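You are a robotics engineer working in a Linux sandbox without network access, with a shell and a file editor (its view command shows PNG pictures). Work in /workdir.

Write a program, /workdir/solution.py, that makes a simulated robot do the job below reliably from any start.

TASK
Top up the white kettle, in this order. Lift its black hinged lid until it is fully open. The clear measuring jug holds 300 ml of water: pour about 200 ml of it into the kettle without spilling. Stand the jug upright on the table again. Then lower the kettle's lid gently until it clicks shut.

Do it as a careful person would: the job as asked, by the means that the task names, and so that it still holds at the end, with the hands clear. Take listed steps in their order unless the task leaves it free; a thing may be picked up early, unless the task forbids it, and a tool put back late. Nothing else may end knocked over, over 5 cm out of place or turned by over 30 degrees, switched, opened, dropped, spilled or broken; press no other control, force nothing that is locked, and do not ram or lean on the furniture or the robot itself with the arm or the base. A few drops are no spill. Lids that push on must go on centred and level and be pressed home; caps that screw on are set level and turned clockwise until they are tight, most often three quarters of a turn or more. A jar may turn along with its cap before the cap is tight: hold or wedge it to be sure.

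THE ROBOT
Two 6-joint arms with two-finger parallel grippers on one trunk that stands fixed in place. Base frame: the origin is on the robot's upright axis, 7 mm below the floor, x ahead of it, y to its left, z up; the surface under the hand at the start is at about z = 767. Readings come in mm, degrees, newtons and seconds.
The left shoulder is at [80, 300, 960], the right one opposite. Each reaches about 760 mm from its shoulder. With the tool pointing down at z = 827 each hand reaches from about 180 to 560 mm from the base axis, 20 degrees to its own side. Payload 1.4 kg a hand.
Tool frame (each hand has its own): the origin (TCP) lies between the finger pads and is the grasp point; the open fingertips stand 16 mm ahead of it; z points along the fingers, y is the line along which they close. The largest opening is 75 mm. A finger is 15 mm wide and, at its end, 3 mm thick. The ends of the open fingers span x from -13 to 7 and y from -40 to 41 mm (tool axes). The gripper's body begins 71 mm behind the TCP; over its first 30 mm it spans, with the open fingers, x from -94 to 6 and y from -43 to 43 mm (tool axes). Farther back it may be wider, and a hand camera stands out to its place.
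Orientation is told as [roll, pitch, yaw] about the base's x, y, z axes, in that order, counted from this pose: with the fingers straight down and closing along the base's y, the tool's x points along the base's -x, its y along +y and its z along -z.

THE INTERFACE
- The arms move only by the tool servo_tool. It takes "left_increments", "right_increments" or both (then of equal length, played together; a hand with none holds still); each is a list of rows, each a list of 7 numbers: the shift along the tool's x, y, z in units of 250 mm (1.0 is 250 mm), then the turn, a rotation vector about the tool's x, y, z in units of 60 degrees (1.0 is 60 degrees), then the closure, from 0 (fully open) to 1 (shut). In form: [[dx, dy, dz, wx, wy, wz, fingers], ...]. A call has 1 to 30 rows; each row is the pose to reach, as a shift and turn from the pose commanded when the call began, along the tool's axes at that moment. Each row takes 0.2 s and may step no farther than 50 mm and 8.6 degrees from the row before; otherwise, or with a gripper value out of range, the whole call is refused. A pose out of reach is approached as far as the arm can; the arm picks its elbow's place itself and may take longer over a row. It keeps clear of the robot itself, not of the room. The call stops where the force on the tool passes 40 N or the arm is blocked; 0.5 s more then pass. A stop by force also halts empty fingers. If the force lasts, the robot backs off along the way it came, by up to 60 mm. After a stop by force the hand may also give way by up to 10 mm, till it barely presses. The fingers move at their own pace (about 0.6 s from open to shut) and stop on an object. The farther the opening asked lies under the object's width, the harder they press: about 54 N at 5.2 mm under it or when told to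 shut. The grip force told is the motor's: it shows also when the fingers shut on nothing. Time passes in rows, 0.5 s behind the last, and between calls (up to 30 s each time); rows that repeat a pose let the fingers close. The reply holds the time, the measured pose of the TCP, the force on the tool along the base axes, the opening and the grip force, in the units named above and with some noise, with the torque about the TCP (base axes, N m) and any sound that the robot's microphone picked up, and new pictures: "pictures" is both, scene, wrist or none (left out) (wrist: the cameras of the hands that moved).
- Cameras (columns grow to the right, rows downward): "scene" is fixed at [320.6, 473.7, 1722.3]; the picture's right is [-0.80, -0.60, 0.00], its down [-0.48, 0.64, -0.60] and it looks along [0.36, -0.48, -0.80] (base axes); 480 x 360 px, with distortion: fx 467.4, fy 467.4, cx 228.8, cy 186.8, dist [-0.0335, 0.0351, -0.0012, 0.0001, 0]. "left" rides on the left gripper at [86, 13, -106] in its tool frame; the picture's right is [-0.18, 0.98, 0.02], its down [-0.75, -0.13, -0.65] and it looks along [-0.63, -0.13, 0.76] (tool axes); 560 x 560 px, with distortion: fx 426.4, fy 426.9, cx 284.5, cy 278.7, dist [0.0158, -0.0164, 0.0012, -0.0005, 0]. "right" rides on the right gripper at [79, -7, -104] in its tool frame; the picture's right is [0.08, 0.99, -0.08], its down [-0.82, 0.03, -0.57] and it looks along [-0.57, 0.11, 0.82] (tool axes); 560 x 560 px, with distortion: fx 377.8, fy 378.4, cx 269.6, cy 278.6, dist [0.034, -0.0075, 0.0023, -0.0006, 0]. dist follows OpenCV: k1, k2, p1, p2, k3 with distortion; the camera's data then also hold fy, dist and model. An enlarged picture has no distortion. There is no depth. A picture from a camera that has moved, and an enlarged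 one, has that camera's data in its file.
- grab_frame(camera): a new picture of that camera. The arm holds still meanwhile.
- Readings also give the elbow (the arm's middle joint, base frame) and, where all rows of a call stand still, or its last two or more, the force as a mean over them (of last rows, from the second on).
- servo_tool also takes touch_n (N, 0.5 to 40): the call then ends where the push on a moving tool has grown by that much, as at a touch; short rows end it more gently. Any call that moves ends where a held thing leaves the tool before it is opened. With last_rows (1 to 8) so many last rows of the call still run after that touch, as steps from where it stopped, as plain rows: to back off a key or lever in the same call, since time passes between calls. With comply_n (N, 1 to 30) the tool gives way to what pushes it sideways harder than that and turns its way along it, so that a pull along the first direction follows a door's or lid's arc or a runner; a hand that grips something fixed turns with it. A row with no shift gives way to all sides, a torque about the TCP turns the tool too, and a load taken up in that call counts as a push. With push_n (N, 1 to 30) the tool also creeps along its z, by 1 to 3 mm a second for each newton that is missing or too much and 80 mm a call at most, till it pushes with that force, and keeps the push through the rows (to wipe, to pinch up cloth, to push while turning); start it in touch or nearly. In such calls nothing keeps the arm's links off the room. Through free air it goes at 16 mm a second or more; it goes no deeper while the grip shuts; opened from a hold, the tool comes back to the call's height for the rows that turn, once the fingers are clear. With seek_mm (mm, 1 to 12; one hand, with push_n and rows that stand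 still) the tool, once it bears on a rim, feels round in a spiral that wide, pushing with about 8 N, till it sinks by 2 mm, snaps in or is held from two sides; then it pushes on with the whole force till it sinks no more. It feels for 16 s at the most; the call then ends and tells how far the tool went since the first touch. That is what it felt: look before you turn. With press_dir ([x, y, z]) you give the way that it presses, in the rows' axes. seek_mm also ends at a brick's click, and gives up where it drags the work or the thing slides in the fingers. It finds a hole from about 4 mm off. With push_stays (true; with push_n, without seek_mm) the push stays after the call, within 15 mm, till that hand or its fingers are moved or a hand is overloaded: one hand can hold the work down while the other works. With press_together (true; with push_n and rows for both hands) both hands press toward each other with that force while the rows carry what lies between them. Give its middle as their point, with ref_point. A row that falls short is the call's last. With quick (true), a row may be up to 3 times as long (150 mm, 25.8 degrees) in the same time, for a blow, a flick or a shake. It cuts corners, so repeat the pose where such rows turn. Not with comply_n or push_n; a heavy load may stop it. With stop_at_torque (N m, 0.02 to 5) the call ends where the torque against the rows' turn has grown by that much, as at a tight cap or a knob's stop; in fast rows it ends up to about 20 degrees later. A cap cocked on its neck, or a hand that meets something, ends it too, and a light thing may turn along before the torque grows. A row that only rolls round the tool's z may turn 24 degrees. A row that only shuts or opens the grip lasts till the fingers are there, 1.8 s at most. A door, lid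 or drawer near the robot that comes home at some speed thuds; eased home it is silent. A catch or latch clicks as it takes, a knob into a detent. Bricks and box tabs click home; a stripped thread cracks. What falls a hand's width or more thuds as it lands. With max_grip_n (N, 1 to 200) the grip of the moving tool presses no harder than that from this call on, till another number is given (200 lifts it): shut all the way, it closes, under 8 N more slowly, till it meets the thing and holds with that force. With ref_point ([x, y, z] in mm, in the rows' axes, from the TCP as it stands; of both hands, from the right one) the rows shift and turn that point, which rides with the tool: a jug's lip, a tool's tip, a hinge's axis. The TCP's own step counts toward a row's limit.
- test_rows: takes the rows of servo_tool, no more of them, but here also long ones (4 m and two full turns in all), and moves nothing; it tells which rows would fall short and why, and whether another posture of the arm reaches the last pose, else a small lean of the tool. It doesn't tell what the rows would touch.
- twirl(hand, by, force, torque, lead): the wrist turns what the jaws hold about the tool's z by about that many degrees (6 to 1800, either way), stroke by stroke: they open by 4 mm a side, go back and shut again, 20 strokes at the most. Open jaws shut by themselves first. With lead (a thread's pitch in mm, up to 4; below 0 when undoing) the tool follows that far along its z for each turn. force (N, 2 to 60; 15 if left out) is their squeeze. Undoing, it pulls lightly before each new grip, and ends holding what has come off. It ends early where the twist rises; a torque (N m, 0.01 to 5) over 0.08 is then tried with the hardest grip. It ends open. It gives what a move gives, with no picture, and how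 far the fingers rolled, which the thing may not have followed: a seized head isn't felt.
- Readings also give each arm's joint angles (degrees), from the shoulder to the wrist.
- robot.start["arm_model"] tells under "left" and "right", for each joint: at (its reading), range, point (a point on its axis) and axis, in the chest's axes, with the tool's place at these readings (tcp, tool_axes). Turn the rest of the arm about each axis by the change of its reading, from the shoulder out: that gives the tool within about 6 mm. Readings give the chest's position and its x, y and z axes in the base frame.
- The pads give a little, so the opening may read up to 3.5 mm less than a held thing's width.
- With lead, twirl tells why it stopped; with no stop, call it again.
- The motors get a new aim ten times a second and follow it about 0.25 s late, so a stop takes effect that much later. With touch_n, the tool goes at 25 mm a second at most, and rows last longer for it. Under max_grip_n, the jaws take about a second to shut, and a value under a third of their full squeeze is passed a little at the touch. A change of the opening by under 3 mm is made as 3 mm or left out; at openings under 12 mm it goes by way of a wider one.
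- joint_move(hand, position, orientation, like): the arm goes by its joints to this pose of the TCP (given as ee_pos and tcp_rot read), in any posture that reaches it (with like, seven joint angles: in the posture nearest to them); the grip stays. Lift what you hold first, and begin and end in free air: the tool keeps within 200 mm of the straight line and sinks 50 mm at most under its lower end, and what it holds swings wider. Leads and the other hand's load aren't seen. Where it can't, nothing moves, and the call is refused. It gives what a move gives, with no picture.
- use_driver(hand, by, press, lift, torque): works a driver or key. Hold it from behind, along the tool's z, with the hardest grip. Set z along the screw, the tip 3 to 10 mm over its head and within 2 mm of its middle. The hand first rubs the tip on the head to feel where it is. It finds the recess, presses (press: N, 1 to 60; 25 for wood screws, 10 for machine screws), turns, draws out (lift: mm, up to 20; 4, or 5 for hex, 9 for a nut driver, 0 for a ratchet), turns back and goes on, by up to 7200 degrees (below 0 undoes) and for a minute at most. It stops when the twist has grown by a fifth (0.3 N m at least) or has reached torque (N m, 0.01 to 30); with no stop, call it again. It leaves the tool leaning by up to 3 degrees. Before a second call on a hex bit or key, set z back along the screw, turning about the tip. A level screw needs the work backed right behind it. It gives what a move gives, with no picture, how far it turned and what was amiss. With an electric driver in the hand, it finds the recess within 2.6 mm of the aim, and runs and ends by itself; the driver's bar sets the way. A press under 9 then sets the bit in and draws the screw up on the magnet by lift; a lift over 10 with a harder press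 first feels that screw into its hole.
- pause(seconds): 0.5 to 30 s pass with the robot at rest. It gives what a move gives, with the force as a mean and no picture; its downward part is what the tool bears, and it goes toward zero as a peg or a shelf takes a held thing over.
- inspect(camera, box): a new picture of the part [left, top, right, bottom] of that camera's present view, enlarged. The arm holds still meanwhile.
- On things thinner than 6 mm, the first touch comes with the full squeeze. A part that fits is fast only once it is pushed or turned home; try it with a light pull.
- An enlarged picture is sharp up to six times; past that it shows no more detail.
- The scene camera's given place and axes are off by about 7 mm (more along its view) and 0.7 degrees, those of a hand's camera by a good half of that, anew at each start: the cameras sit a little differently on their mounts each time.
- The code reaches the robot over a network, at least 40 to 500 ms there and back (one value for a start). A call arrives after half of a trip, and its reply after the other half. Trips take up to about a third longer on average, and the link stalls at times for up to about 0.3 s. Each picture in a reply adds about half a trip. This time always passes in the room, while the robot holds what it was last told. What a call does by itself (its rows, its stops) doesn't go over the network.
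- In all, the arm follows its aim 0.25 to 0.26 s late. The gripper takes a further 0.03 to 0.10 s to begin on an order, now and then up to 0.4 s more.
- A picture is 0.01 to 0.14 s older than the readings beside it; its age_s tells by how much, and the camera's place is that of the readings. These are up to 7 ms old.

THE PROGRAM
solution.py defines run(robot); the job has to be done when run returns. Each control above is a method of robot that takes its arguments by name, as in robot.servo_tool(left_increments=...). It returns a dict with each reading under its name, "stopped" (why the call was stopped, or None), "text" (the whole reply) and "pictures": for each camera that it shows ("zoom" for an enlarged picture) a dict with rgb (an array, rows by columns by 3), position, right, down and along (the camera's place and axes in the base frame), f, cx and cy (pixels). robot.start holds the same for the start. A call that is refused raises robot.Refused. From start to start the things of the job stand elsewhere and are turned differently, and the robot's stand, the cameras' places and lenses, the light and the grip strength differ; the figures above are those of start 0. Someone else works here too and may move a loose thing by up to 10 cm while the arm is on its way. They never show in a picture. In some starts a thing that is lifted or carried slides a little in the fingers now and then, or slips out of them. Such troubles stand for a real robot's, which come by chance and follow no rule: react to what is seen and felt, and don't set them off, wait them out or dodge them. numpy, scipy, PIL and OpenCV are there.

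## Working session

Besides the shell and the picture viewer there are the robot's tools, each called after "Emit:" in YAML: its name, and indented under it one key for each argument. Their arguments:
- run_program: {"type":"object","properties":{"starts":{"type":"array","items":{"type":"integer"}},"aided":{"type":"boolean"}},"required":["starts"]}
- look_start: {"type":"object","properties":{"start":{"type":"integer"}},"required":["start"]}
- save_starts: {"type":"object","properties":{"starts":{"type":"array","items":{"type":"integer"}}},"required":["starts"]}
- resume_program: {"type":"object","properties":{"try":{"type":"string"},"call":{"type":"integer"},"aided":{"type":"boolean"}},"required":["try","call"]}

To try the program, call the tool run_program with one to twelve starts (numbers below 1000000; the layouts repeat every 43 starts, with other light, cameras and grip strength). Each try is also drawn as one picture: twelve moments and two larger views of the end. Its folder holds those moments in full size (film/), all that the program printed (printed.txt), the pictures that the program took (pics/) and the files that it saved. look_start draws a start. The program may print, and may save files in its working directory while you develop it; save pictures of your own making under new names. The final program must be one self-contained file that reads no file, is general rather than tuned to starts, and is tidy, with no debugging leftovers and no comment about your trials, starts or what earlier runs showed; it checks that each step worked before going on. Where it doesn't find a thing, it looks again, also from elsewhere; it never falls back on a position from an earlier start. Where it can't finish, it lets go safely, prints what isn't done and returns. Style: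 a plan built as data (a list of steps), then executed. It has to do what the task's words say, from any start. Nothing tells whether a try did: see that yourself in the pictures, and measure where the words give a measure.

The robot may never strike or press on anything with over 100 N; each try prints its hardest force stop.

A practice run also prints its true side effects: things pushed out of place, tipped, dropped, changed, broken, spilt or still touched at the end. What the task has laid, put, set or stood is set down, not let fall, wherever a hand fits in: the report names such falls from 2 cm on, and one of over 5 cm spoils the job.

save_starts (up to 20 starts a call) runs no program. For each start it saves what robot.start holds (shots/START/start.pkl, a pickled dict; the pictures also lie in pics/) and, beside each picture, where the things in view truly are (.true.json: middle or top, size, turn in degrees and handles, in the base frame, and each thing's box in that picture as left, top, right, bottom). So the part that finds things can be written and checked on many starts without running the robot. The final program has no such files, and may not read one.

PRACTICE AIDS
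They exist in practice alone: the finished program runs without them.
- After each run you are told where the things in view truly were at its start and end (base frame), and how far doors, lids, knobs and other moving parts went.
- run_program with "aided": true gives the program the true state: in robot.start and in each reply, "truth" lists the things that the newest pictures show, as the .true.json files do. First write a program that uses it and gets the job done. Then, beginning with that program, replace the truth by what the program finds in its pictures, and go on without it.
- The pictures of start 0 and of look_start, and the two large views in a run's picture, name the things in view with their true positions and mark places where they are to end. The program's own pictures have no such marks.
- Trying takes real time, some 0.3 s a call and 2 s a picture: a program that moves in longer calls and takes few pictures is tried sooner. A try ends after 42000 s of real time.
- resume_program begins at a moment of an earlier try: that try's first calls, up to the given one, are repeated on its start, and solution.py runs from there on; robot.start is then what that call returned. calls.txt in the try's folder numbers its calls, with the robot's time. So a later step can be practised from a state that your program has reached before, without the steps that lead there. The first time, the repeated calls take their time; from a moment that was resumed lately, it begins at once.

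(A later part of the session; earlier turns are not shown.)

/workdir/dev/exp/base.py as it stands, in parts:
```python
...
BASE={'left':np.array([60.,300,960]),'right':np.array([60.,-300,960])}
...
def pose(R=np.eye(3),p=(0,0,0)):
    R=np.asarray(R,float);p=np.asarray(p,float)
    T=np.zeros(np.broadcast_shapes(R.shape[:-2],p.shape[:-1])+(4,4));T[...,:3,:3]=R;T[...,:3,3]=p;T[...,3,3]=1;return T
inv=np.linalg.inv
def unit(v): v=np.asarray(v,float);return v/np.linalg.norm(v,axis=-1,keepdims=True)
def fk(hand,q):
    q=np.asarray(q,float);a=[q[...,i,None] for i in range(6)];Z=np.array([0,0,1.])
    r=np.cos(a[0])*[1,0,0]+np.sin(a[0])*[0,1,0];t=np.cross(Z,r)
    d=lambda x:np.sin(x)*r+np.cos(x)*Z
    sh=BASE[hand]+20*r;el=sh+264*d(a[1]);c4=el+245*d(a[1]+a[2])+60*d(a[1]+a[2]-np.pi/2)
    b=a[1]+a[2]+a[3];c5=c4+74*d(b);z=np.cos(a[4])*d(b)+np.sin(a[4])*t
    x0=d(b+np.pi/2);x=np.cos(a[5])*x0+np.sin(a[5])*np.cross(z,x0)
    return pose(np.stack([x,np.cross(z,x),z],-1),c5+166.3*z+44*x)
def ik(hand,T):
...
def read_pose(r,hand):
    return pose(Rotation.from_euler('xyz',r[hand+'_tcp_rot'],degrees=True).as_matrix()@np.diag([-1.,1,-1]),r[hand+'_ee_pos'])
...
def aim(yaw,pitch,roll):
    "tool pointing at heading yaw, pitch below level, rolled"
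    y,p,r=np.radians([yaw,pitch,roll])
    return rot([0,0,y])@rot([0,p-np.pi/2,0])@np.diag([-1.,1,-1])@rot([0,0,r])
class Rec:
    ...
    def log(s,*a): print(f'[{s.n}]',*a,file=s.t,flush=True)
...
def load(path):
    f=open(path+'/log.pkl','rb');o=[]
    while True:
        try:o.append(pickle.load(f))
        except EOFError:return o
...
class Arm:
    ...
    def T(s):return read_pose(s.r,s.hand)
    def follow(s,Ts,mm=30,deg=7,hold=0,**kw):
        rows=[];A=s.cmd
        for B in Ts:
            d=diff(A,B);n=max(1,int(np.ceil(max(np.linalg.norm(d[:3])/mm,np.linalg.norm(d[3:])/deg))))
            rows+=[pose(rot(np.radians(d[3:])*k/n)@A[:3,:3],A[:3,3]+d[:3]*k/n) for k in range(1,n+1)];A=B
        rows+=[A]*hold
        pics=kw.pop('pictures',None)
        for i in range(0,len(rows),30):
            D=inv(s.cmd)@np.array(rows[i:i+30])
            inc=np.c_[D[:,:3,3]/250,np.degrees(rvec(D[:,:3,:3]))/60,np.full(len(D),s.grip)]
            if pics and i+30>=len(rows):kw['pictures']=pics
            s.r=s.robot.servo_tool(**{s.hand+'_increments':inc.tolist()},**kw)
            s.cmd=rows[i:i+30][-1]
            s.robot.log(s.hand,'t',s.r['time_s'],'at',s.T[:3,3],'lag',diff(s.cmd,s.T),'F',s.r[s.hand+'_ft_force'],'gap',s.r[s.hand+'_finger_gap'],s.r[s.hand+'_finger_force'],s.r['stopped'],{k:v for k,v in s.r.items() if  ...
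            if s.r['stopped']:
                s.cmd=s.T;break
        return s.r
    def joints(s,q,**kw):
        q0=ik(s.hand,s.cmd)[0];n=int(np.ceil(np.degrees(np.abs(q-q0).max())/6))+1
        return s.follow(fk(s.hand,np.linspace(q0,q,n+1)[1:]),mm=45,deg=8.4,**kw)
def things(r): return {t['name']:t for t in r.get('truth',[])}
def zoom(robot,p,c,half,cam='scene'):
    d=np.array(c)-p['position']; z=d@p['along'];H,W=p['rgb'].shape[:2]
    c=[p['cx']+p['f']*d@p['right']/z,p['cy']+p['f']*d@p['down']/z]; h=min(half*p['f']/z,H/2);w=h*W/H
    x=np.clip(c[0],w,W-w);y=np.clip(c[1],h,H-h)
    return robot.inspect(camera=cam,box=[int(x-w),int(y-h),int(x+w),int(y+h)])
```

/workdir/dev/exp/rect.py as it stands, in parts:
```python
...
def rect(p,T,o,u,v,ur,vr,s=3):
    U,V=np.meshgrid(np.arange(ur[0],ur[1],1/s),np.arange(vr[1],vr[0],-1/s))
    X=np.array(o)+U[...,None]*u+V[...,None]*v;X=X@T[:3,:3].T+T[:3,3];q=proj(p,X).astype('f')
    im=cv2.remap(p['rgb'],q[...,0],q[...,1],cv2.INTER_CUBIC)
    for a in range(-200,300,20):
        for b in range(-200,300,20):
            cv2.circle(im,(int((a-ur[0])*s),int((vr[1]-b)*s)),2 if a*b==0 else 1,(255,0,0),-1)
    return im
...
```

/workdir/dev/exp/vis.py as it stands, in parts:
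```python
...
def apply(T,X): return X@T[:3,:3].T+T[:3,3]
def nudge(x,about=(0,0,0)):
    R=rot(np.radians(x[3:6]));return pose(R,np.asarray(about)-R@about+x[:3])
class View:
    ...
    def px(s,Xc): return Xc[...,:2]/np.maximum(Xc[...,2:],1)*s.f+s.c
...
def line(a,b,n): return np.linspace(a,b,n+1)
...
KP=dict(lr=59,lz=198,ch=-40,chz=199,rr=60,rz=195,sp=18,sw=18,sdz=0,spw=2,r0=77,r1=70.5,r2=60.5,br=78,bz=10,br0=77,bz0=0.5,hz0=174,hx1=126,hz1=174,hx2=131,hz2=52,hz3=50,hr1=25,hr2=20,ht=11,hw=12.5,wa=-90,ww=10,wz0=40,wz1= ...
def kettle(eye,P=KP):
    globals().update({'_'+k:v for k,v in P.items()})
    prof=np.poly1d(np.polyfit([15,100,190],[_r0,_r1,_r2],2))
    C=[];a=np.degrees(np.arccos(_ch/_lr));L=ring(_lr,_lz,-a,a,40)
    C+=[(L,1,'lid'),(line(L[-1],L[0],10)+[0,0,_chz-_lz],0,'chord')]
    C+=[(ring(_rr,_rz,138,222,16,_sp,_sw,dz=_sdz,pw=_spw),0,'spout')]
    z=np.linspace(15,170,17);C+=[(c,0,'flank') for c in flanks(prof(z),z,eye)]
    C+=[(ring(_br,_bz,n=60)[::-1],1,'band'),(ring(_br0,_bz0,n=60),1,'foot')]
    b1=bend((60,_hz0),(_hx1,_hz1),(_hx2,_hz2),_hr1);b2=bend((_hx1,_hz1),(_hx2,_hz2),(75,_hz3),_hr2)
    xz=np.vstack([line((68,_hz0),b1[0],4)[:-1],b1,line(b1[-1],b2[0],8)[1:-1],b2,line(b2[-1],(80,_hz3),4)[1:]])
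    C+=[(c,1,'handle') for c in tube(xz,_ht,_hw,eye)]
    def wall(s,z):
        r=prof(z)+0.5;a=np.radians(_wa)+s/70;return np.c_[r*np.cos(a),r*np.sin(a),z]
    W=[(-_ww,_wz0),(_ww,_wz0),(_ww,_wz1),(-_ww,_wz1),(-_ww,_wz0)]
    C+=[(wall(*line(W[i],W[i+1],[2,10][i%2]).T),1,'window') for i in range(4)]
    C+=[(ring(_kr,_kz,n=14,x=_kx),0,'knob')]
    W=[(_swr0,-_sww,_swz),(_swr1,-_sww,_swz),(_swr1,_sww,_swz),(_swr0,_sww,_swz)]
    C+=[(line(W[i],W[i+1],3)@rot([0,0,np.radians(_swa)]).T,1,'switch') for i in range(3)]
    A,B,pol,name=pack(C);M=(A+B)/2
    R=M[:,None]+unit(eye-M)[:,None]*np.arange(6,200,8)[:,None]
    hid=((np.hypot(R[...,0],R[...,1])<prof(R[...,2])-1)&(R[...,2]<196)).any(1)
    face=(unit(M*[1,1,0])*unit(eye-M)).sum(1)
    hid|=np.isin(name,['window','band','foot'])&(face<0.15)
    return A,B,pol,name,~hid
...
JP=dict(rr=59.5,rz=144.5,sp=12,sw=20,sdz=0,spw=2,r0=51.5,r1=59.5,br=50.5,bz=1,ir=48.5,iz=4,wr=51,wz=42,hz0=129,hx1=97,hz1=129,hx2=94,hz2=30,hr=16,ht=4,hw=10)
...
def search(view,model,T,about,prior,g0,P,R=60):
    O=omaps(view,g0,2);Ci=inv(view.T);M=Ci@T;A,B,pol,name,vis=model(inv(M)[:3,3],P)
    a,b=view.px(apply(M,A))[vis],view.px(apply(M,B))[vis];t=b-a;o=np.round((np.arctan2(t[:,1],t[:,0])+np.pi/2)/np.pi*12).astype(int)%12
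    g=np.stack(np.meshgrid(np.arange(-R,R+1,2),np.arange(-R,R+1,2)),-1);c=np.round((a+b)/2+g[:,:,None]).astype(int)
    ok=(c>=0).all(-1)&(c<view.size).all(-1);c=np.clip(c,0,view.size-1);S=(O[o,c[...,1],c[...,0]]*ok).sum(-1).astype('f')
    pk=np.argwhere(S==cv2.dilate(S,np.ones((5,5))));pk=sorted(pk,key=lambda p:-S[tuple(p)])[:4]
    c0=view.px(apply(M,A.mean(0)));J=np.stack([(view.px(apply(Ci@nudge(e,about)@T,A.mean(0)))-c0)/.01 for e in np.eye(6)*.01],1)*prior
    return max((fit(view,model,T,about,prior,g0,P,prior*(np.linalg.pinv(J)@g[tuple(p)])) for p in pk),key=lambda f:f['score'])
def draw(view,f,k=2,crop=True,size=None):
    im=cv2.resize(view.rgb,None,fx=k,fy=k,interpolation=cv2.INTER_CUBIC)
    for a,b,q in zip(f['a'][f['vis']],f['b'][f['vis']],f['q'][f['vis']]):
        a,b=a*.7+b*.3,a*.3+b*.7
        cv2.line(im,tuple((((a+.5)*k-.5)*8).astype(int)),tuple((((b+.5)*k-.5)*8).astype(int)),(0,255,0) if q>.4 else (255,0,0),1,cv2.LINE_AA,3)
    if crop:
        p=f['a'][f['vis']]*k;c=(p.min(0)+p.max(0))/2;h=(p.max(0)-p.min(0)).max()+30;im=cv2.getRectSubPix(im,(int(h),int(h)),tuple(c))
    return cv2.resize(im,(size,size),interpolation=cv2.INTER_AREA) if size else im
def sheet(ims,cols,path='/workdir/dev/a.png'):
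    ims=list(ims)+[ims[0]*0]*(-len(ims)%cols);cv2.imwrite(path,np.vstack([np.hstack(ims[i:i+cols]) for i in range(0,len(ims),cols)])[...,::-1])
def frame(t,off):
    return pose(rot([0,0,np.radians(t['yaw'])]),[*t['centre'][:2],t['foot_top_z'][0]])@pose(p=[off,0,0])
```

View /workdir/dev/a.png

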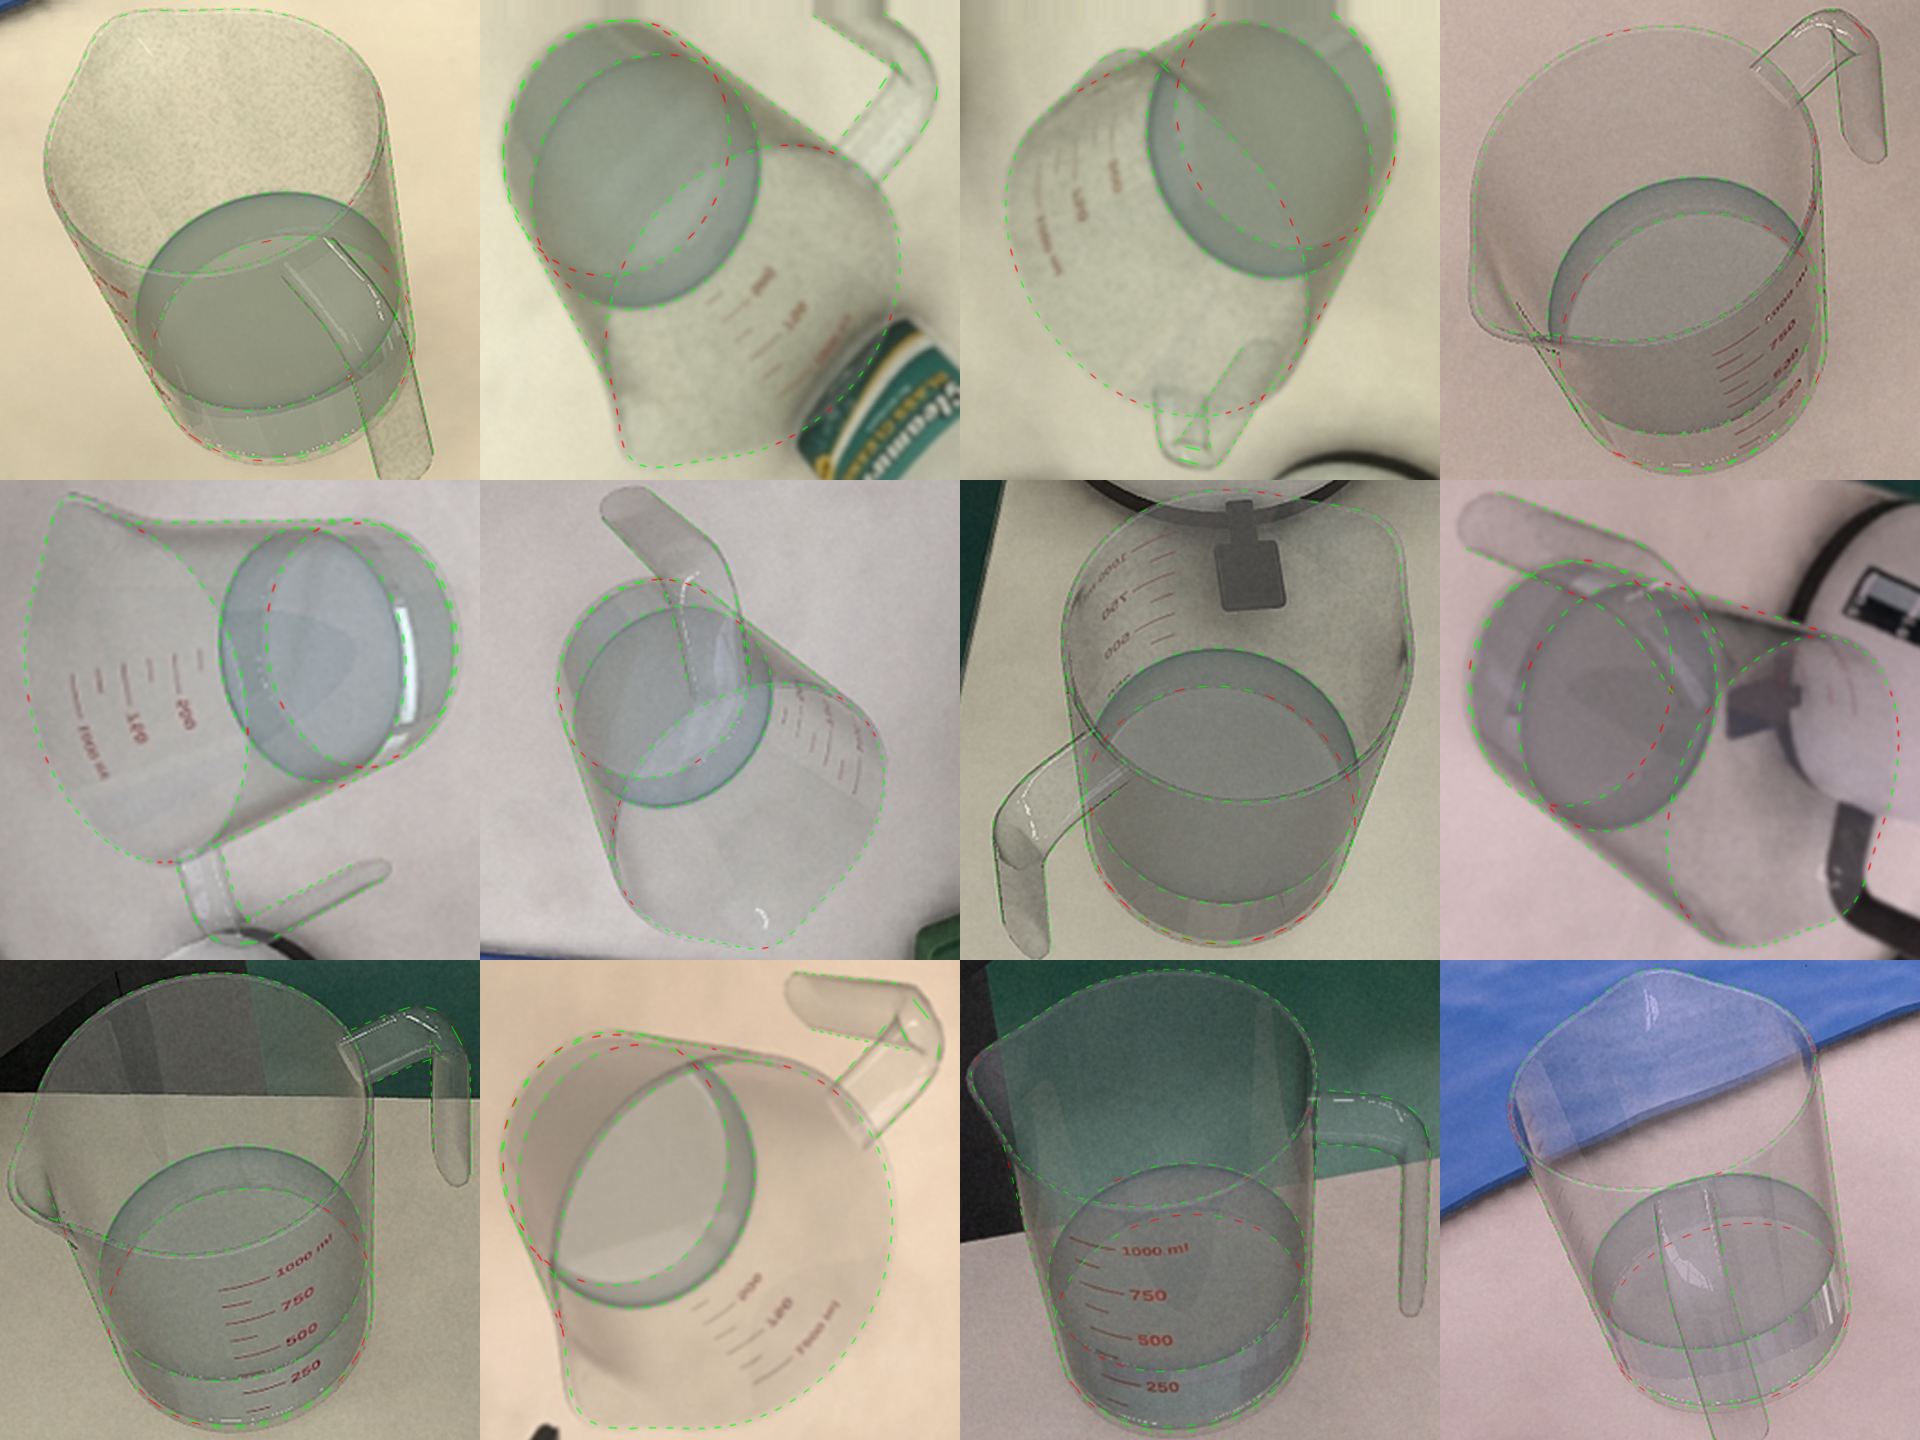

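```bash
cd /workdir/dev/exp; python3 - <<'E'
import re
s=open('vis.py').read()
s=re.sub(r'\nKP=dict.*','\nKP=dict(lr=59.4,lz=196.6,lt=1,ch=-42.4,chz=198.6,rr=59.3,rz=194.2,sp=18.0,sw=14.9,sdz=-1.8,spw=1.7,r0=79.6,r1=70.3,r2=60.3,br=79.0,bz=10.0,br0=79.6,bz0=0.5,hz0=176.4,hx1=120.5,hz1=179.9,hx2=128.3,hz2=45.8,hz3=33.1,hr1=30.5,hr2=26.3,ht=10.9,hw=11.3,wa=-95,ww=8.5,wz0=40.1,wz1=143.3,kx=-12.7,kr=11.7,kz=222.4,swa=-60.2,swr0=102.0,swr1=126.7,sww=13.2,swz=19.5)',s)
s=re.sub(r'\nJP=dict.*','\nJP=dict(rr=59.3,rz=144.5,sp=12.0,sw=17.1,sdz=-0.3,spw=2.0,r0=52.1,r1=59.5,br=50.5,bz=1.0,ir=50,iz=5,wr=51.5,wz=40.1,hz0=132.6,hx1=97.7,hz1=132.1,hx2=94.6,hz2=30.1,hr=19.4,ht=4.9,hw=11.4)',s)
s=s.replace("C+=[(L,1,'lid'),(line(L[-1],L[0],10)+[0,0,_chz-_lz],0,'chord')]","C+=[(L-np.tanh(3*unit(L[:,:2])@unit(eye[:2]))[:,None]*[0,0,_lt],1,'lid'),(line(L[-1],L[0],10)+[0,0,_chz-_lz],0,'chord')]")
open('vis.py','w').write(s)
E
cat > unwrap.py <<'E'
from vis import *
def unwrap(v,T,s=5):
    A,Z=np.meshgrid(np.arange(-125,-35,1/s),np.arange(150,-5,-1/s));r=51.6+Z*.058
    X=np.stack([r*np.cos(np.radians(A)),r*np.sin(np.radians(A)),Z],-1);im=cv2.remap(v.rgb,v.px(apply(inv(v.T)@T,X)).astype('f'),None,cv2.INTER_CUBIC)
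    for a in range(-120,-30,10):
        for z in range(0,150,10): cv2.circle(im,((a+125)*s,(150-z)*s),2 if a==-90 or z%50==0 else 1,(0,0,255),-1)
    return im
if __name__=='__main__':
  ims=[]
  for s in [24,40,59]:
    L=load(f'/workdir/runs/006_start{s}');T=frame(things(L[0][2])['measuring jug'],-15);v=View([r['pictures']['zoom'] for k,a,r in L if k=='inspect'][1])
    F=[(search(v,jug,T,v.T[:3,3],np.array([7,7,7,.7,.7,.7]),.01,{**JP,'wz':w}),w) for w in range(36,48)]
    f,w=max(F,key=lambda f:f[0]['score']);print(w,[int(f['score']) for f,w in F],f['x']);ims.append(unwrap(v,f['T']))
  sheet(ims,3)
E
python3 unwrap.py
```

```text
38 [165, 168, 168, 164, 159, 156, 159, 161, 162, 160, 154, 148] [ 0.9  4.9 -8.4  0.1  0.8  0. ]
39 [157, 156, 163, 164, 162, 161, 161, 159, 162, 158, 150, 141] [ -4.9   5.2 -13.5   0.5   0.4  -0.5]
39 [144, 152, 160, 164, 161, 158, 153, 161, 161, 153, 141, 139] [ -8.1   3.9 -10.9   0.4   0.3   0.1]
```

View /workdir/dev/a.png

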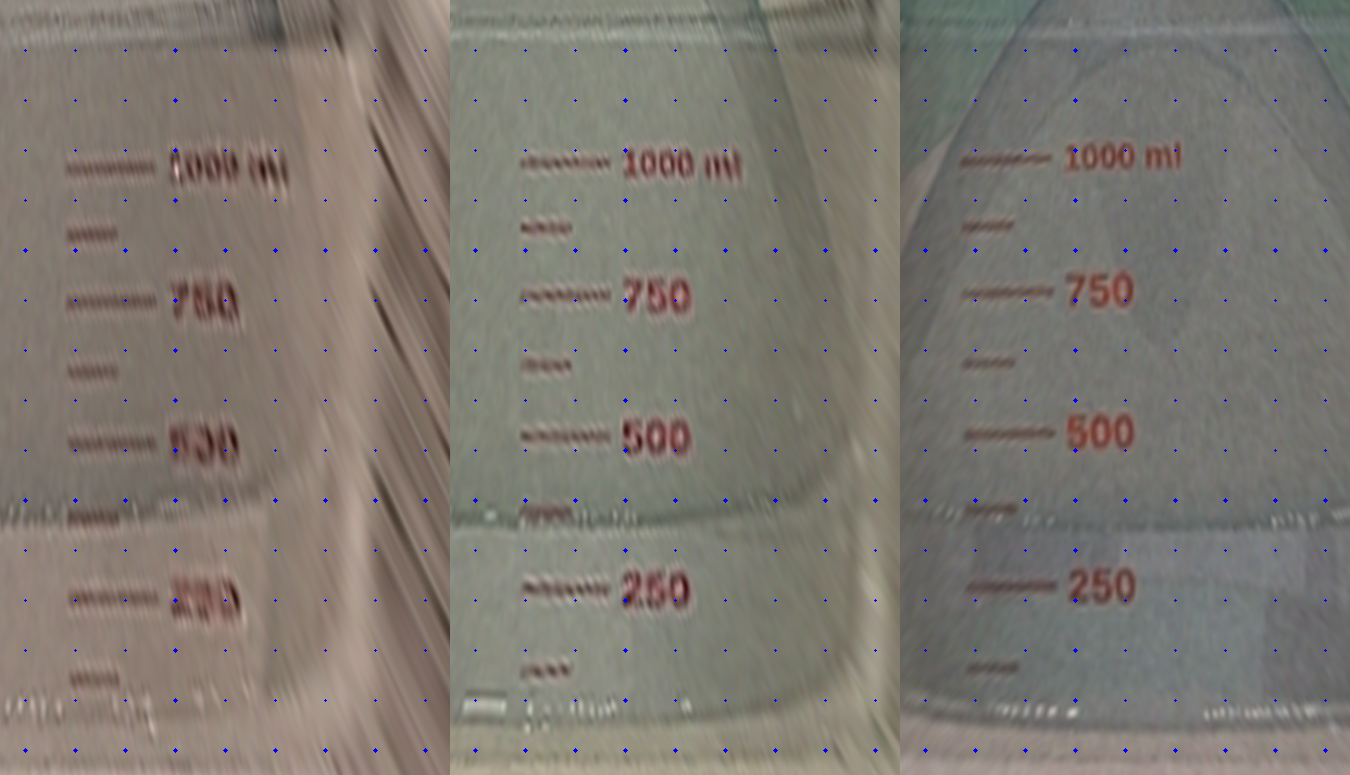

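```bash
cd /workdir; cat > dev/exp/e2.py <<'E'
def retract(robot,arms):
    home={}
    for h,a in arms.items():
        s=1 if h=='left' else -1
        a.follow([pose(p=[0,0,100])@a.cmd])
        q=ik(h,a.cmd)[0]; q[1]-=np.radians(25); a.joints(q)
        home[h]=np.radians([-s*10,-40,95,75,0,s*70])
        a.joints(home[h])
    return home
def run(robot):
    robot=Rec(robot);T=things(robot.start);p=robot.start['pictures']['scene']
    K=np.array(T['kettle']['centre']);J=np.array(T['measuring jug']['centre'])
    arms={h:Arm(robot,h) for h in BASE};home=retract(robot,arms)
    rng=np.random.default_rng(1);h='right';a=arms[h]
    for ax,grip in ((1,0),(0,0),(0,1)):
        best=None
        for it in range(6000):
            c=np.array([rng.uniform(450,600),rng.uniform(-300,-100),rng.uniform(1000,1100)]);v=unit(c-p['position'])*rng.choice([-1,1])
            z=unit(np.cross(v,rng.normal(size=3)));R=np.c_[np.cross(v,z),v,z] if ax else np.c_[v,np.cross(z,v),z]
            X=pose(R,c);q,m=ik(h,X)
            if z[2]<0 and (best is None or m>best[0]):best=m,q,X
        a.grip=grip;a.joints(best[1],pictures='wrist',hold=4);X=best[2]
        zoom(robot,p,(X@[-10,0,-110,1])[:3],190);zoom(robot,p,(X@[-20,0,-35,1])[:3],75)
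    a.grip=0;a.joints(home[h])
    cam=inv(read_pose(robot.start,h))@np.r_[robot.start['pictures'][h]['position'],1];n=0
    for it in range(40000):
        az=np.degrees(np.arctan2(*(J-BASE[h])[1::-1]))
        R=aim(az+rng.uniform(-50,50),rng.uniform(5,45),rng.uniform(-60,60))
        v=R@unit([-0.35,0,1]);D=rng.uniform(330,400)
        X=pose(R,J-D*v-R@cam[:3]);q,m=ik(h,X)
        if m<3 or X[2,3]<840 or not 840<(X@cam)[2]<900 or X[0,3]<420: continue
        a.joints(ik(h,pose(p=[0,0,150])@X)[0]);a.follow([X],pictures='wrist',hold=2);n+=1
        zoom(robot,a.r['pictures'][h],J,115,h);a.follow([pose(p=[0,0,150])@X])
        if n==2:break
E
cat dev/exp/base.py dev/exp/e2.py > solution.py
```

```text
(no output)
```

Emit:
run_program:
  starts: [0,9]
  aided: true

```text
start 0: the program ran to its end; ended at 58 s after 24 calls; force stops 0; side effects: none; picture: runs/007_start0/film.png
truly, at the start (base frame, mm): kettle lid middle [698.0, 213.0, 965.0], turned to -0.0 degrees (shut 0.0, open 82.0); measuring jug middle [737.0, -100.0, 839.0], turned -86.0 degrees; kettle middle [722.0, 198.0, 865.0], turned -32.0 degrees; tea table top top [693.0, -575.0, 767.0], turned -4.0 degrees; microfibre cloth middle [596.0, -529.0, 770.0], its own corners [[444.0, -347.0, 770.0], [418.0, -670.0, 772.0], [739.0, -703.0, 770.0], [766.0, -380.0, 770.0]], 100% lying open; kettle switch middle [691.0, 103.0, 789.0], turned to -0.0 degrees (shut 0.0, open 14.0)
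truly, at the end (base frame, mm): kettle lid middle [698.0, 213.0, 965.0], turned to -0.0 degrees (shut 0.0, open 82.0); measuring jug middle [737.0, -100.0, 839.0], turned -86.0 degrees; kettle middle [722.0, 198.0, 865.0], turned -32.0 degrees; tea table top top [693.0, -575.0, 767.0], turned -4.0 degrees; microfibre cloth middle [596.0, -529.0, 770.0], its own corners [[444.0, -347.0, 770.0], [418.0, -670.0, 772.0], [739.0, -703.0, 770.0], [766.0, -380.0, 770.0]], 100% lying open; sponge middle [927.0, -398.0, 783.0]; spray bottle trigger middle [1006.0, -130.0, 978.0], turned to -0.0 degrees (shut 0.0, open 20.0)
truly, parts that move: kettle lid turns from 0 (shut) to 82 (open) degrees: -0 at the start, -0 to -0 on the way, -0 at the end; kettle switch turns from 0 (shut) to 14 (open) degrees: -0 at the start, -0 to -0 on the way, -0 at the end; spray bottle trigger turns from 0 (shut) to 20 (open) degrees: -0 at the start, -0 to -0 on the way, -0 at the end

start 9: the program ran to its end; ended at 56 s after 24 calls; force stops 0; side effects: none; picture: runs/007_start9/film.png
truly, at the start (base frame, mm): kettle lid middle [588.0, 167.0, 960.0], turned to -0.0 degrees (shut 0.0, open 82.0); measuring jug middle [722.0, -94.0, 834.0], turned -99.0 degrees; kettle middle [571.0, 189.0, 860.0], turned 130.0 degrees; tea table top top [725.0, -501.0, 762.0], turned 4.0 degrees; kettle switch middle [630.0, 269.0, 784.0], turned to -0.0 degrees (shut 0.0, open 14.0); microfibre cloth middle [624.0, -468.0, 765.0], its own corners [[448.0, -309.0, 765.0], [466.0, -632.0, 767.0], [789.0, -621.0, 765.0], [771.0, -298.0, 765.0]], 100% lying open
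truly, at the end (base frame, mm): kettle lid middle [588.0, 167.0, 960.0], turned to -0.0 degrees (shut 0.0, open 82.0); measuring jug middle [722.0, -94.0, 834.0], turned -99.0 degrees; kettle middle [571.0, 189.0, 860.0], turned 130.0 degrees; tea table top top [725.0, -501.0, 762.0], turned 4.0 degrees; microfibre cloth middle [624.0, -468.0, 765.0], its own corners [[448.0, -309.0, 765.0], [466.0, -632.0, 767.0], [789.0, -621.0, 765.0], [771.0, -298.0, 765.0]], 100% lying open; spray bottle trigger middle [887.0, -22.0, 979.0], turned to -0.0 degrees (shut 0.0, open 20.0)
truly, parts that move: kettle lid turns from 0 (shut) to 82 (open) degrees: -0 at the start, -0 to -0 on the way, -0 at the end; kettle switch turns from 0 (shut) to 14 (open) degrees: -0 at the start, -0 to -0 on the way, -0 at the end; spray bottle trigger turns from 0 (shut) to 20 (open) degrees: -0 at the start, -0 to -0 on the way, -0 at the end
```

```bash
cd /workdir/dev/exp; cat > grip.py <<'E'
from rect import *
from vis import sheet
L=load('/workdir/runs/007_start0');ims=[];n=0
for k,a,r in L[1:]:
    if k=='servo_tool':T=read_pose(r,'right')
    if k=='inspect' and n<6:
        p=r['pictures']['zoom'];u=[1,0,0] if n<2 else [0,1,0]
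        ims.append(rect(p,T,[0,0,0] if n<2 else [-44,0,0],u,[0,0,1],(-180,180),(-320,40),5/3) if n%2==0 else rect(p,T,[0,0,0],u,[0,0,1],(-110,40) if n<2 else (-75,75),(-120,30),4));n+=1
sheet([i[:600,:600] for i in ims[0::2]+ims[1::2]],3)
E
python3 grip.py
```

```text
(no output)
```

View /workdir/dev/a.png

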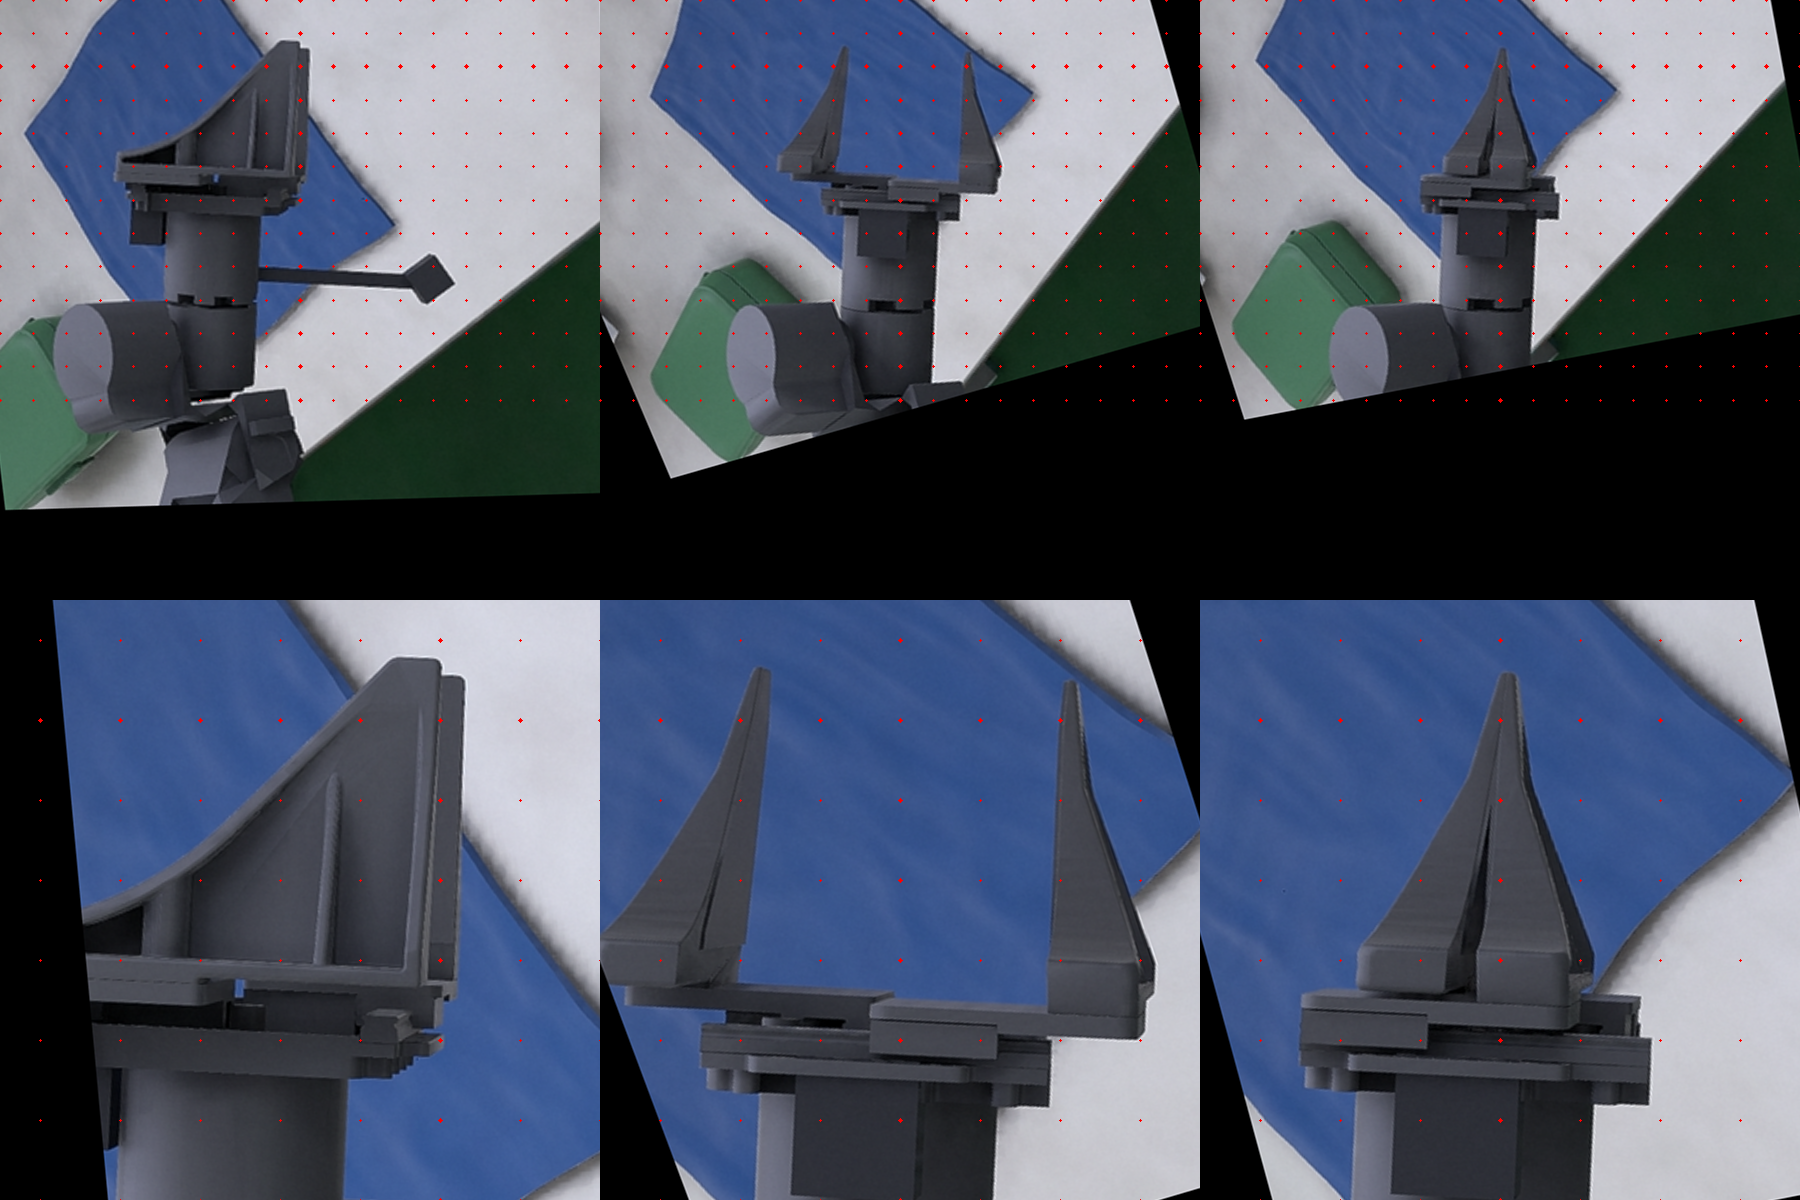

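```bash
cd /workdir; cat > dev/exp/common.py <<'E'
def retract(robot,arms):
    home={}
    for h,a in arms.items():
        s=1 if h=='left' else -1
        X=pose(p=[0,0,100])@a.cmd;q=ik(h,X)[0]; q1=q-np.radians([0,25,0,0,0,0])
        home[h]=np.radians([-s*10,-40,95,75,0,s*70])
        a.follow([X,*fk(h,np.linspace(q,q1,5)[1:]),*fk(h,np.linspace(q1,home[h],14)[1:])],mm=45,deg=8.4)
    return home
def corr(robot,a,model,T,g0,P):
    v=View(a.r['pictures'][a.hand]);f=search(v,model,T,a.T[:3,3],np.array([12,12,12,3,3,3.]),g0,P,R=80)
    cv2.imwrite(f'fit{robot.n}.png',draw(v,f,1,False)[...,::-1])
    true=inv(nudge(f['x'],a.T[:3,3]))@a.T
    robot.log('fit',f['x'],f['frac'])
    dp=a.cmd[:3,3]-true[:3,3];dR=true[:3,:3].T@a.cmd[:3,:3]
    return lambda G:pose(G[...,:3,:3]@dR,G[...,:3,3]+dp)
def state(robot,p=None,c=None):
    r=robot.grab_frame(camera='scene') if p is None else zoom(robot,p,c,170);T=things(r)
    robot.log('TRUE',[(n,[t.get(k) for k in ('centre','yaw','tilt','now') if k in t]) for n,t in T.items() if n in('kettle','kettle lid','measuring jug')]);return T
E
cat > dev/exp/e3.py <<'E'
def run(robot):
    robot=Rec(robot);T=things(robot.start);p=robot.start['pictures']['scene']
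    K=frame(T['kettle'],-31.5);c=K[:3,3]+[0,0,210]
    arms={h:Arm(robot,h) for h in BASE};home=retract(robot,arms)
    def lid(t):return K@nudge(np.array([0,0,0,0,t,0.]),np.array([61,0,198.]))
    best=None
    for h in BASE:
      for psi in range(0,360,15):
        for al in (30,40,50):
          for a1 in (30,50,70,90,110):
            def G(t,psi=psi,al=al,a1=a1):return lid(t)@pose(aim(psi,al+(a1-al)*t/82,0),[-13,0,220])@pose(p=[4,0,-4])
            m=ik(h,np.array([G(t) for t in (0,20,40,60,82)]))[1].min()
            if best is None or m>best[0]:best=m,h,G,psi,al,a1
    m,h,G=best[:3];robot.log(best);a=arms[h];a.grip=0.
    pre=pose(p=[0,0,25])@G(0)@pose(p=[0,0,-60])
    a.joints(ik(h,pose(p=[0,0,40])@pre)[0]);a.follow([pre],pictures='wrist',hold=2)
    C=corr(robot,a,kettle,K,.03,KP);a.grip=.3
    a.follow([C(G(0))],mm=10,hold=2,pictures='wrist');state(robot,p,c)
    a.grip=1;a.follow([a.cmd],hold=4,max_grip_n=30)
    for t in (2,4,6,8,12,20,35):
        a.follow([C(G(t))],deg=2,hold=2);state(robot,p,c)
    a.grip=.3;a.follow([a.cmd],hold=8);state(robot,p,c);robot.pause(seconds=5);t=state(robot,p,c)['kettle lid']['now']
    a.follow([C(G(u)) for u in np.linspace(35,t,5)])
    a.grip=1;a.follow([a.cmd],hold=4)
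    for t in (45,60,70,80,85):
        a.follow([C(G(t))],deg=2,hold=2);state(robot,p,c)
    a.grip=.3;a.follow([a.cmd],hold=8);robot.pause(seconds=5);state(robot,p,c)
    a.grip=1;a.follow([a.cmd],hold=4)
    a.follow([C(G(t)) for t in range(80,10,-5)],deg=3)
    for t in (8,4,0,-3,-6,-9):
        a.follow([C(G(t))],deg=1,hold=2);state(robot,p,c)
    a.grip=.3;a.follow([a.cmd],hold=4);a.follow([pre]);state(robot,p,c)
E
sed -i "s/if k not in s.robot.start and k!='truth'/if k not in s.robot.start and k!='truth' and 'allow' not in k and 'mean' not in k/" dev/exp/base.py
cat > dev/mk.sh <<'E'
cd /workdir/dev/exp; (cat base.py; tail -n +2 vis.py; cat common.py $1.py) > /workdir/solution.py
E
sh dev/mk.sh e3
```

```text
(no output)
```

Emit:
run_program:
  starts: [24,20]
  aided: true

```text
start 24: the program ran to its end; ended at 94 s after 57 calls; force stops 0; side effects: none; picture: runs/008_start24/film.png
truly, at the start (base frame, mm): kettle lid middle [618.0, 84.0, 953.0], turned to -0.0 degrees (shut 0.0, open 82.0); measuring jug middle [607.0, -145.0, 827.0], turned 124.0 degrees; kettle middle [592.0, 94.0, 852.0], turned 160.0 degrees; kettle switch middle [603.0, 193.0, 777.0], turned to -0.0 degrees (shut 0.0, open 14.0); microfibre cloth middle [644.0, -506.0, 757.0], its own corners [[479.0, -336.0, 758.0], [476.0, -659.0, 760.0], [799.0, -669.0, 758.0], [802.0, -345.0, 758.0]], 100% lying open
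truly, at the end (base frame, mm): kettle lid middle [571.0, 99.0, 953.0], turned to -0.0 degrees (shut 0.0, open 82.0); measuring jug middle [607.0, -145.0, 827.0], turned 124.0 degrees; kettle middle [548.0, 114.0, 852.0], turned 148.0 degrees; kettle switch middle [578.0, 209.0, 777.0], turned to 0.0 degrees (shut 0.0, open 14.0); spray bottle trigger middle [977.0, -41.0, 968.0], turned to -0.0 degrees (shut 0.0, open 20.0); kettle base middle [891.0, 263.0, 766.0], turned -90.0 degrees
truly, parts that move: kettle lid turns from 0 (shut) to 82 (open) degrees: -0 at the start, -0 to -0 on the way, -0 at the end; kettle switch turns from 0 (shut) to 14 (open) degrees: -0 at the start, -0 to -0 on the way, 0 at the end; spray bottle trigger turns from 0 (shut) to 20 (open) degrees: -0 at the start, -0 to -0 on the way, -0 at the end

start 20: the program ran to its end; ended at 102 s after 57 calls; force stops 0; side effects: none; picture: runs/008_start20/film.png
truly, at the start (base frame, mm): kettle lid middle [479.0, 139.0, 951.0], turned to -0.0 degrees (shut 0.0, open 82.0); measuring jug middle [557.0, -86.0, 824.0], turned 95.0 degrees; kettle middle [476.0, 167.0, 850.0], turned 96.0 degrees; tea table top top [738.0, -535.0, 752.0], turned -2.0 degrees; kettle switch middle [570.0, 201.0, 774.0], turned to -0.0 degrees (shut 0.0, open 14.0); microfibre cloth middle [640.0, -493.0, 755.0], its own corners [[479.0, -320.0, 756.0], [468.0, -643.0, 757.0], [791.0, -660.0, 755.0], [802.0, -337.0, 755.0]], 100% lying open; kettle base middle [693.0, 260.0, 763.0], turned -100.0 degrees; spray bottle middle [768.0, -89.0, 881.0], turned -82.0 degrees
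truly, at the end (base frame, mm): kettle lid middle [443.0, 159.0, 951.0], turned to -0.0 degrees (shut 0.0, open 82.0); measuring jug middle [557.0, -86.0, 824.0], turned 95.0 degrees; kettle middle [445.0, 187.0, 850.0], turned 86.0 degrees; tea table top top [738.0, -535.0, 752.0], turned -2.0 degrees; kettle switch middle [543.0, 204.0, 774.0], turned to 0.0 degrees (shut 0.0, open 14.0); spray bottle trigger middle [763.0, -54.0, 968.0], turned to -0.0 degrees (shut 0.0, open 20.0); kettle base middle [693.0, 260.0, 763.0], turned -100.0 degrees; spray bottle middle [768.0, -89.0, 881.0], turned -82.0 degrees
truly, parts that move: kettle lid turns from 0 (shut) to 82 (open) degrees: -0 at the start, -0 to 0.1 on the way, -0 at the end; kettle switch turns from 0 (shut) to 14 (open) degrees: -0 at the start, -0 to -0 on the way, 0 at the end; spray bottle trigger turns from 0 (shut) to 20 (open) degrees: -0 at the start, -0 to -0 on the way, -0 at the end
```

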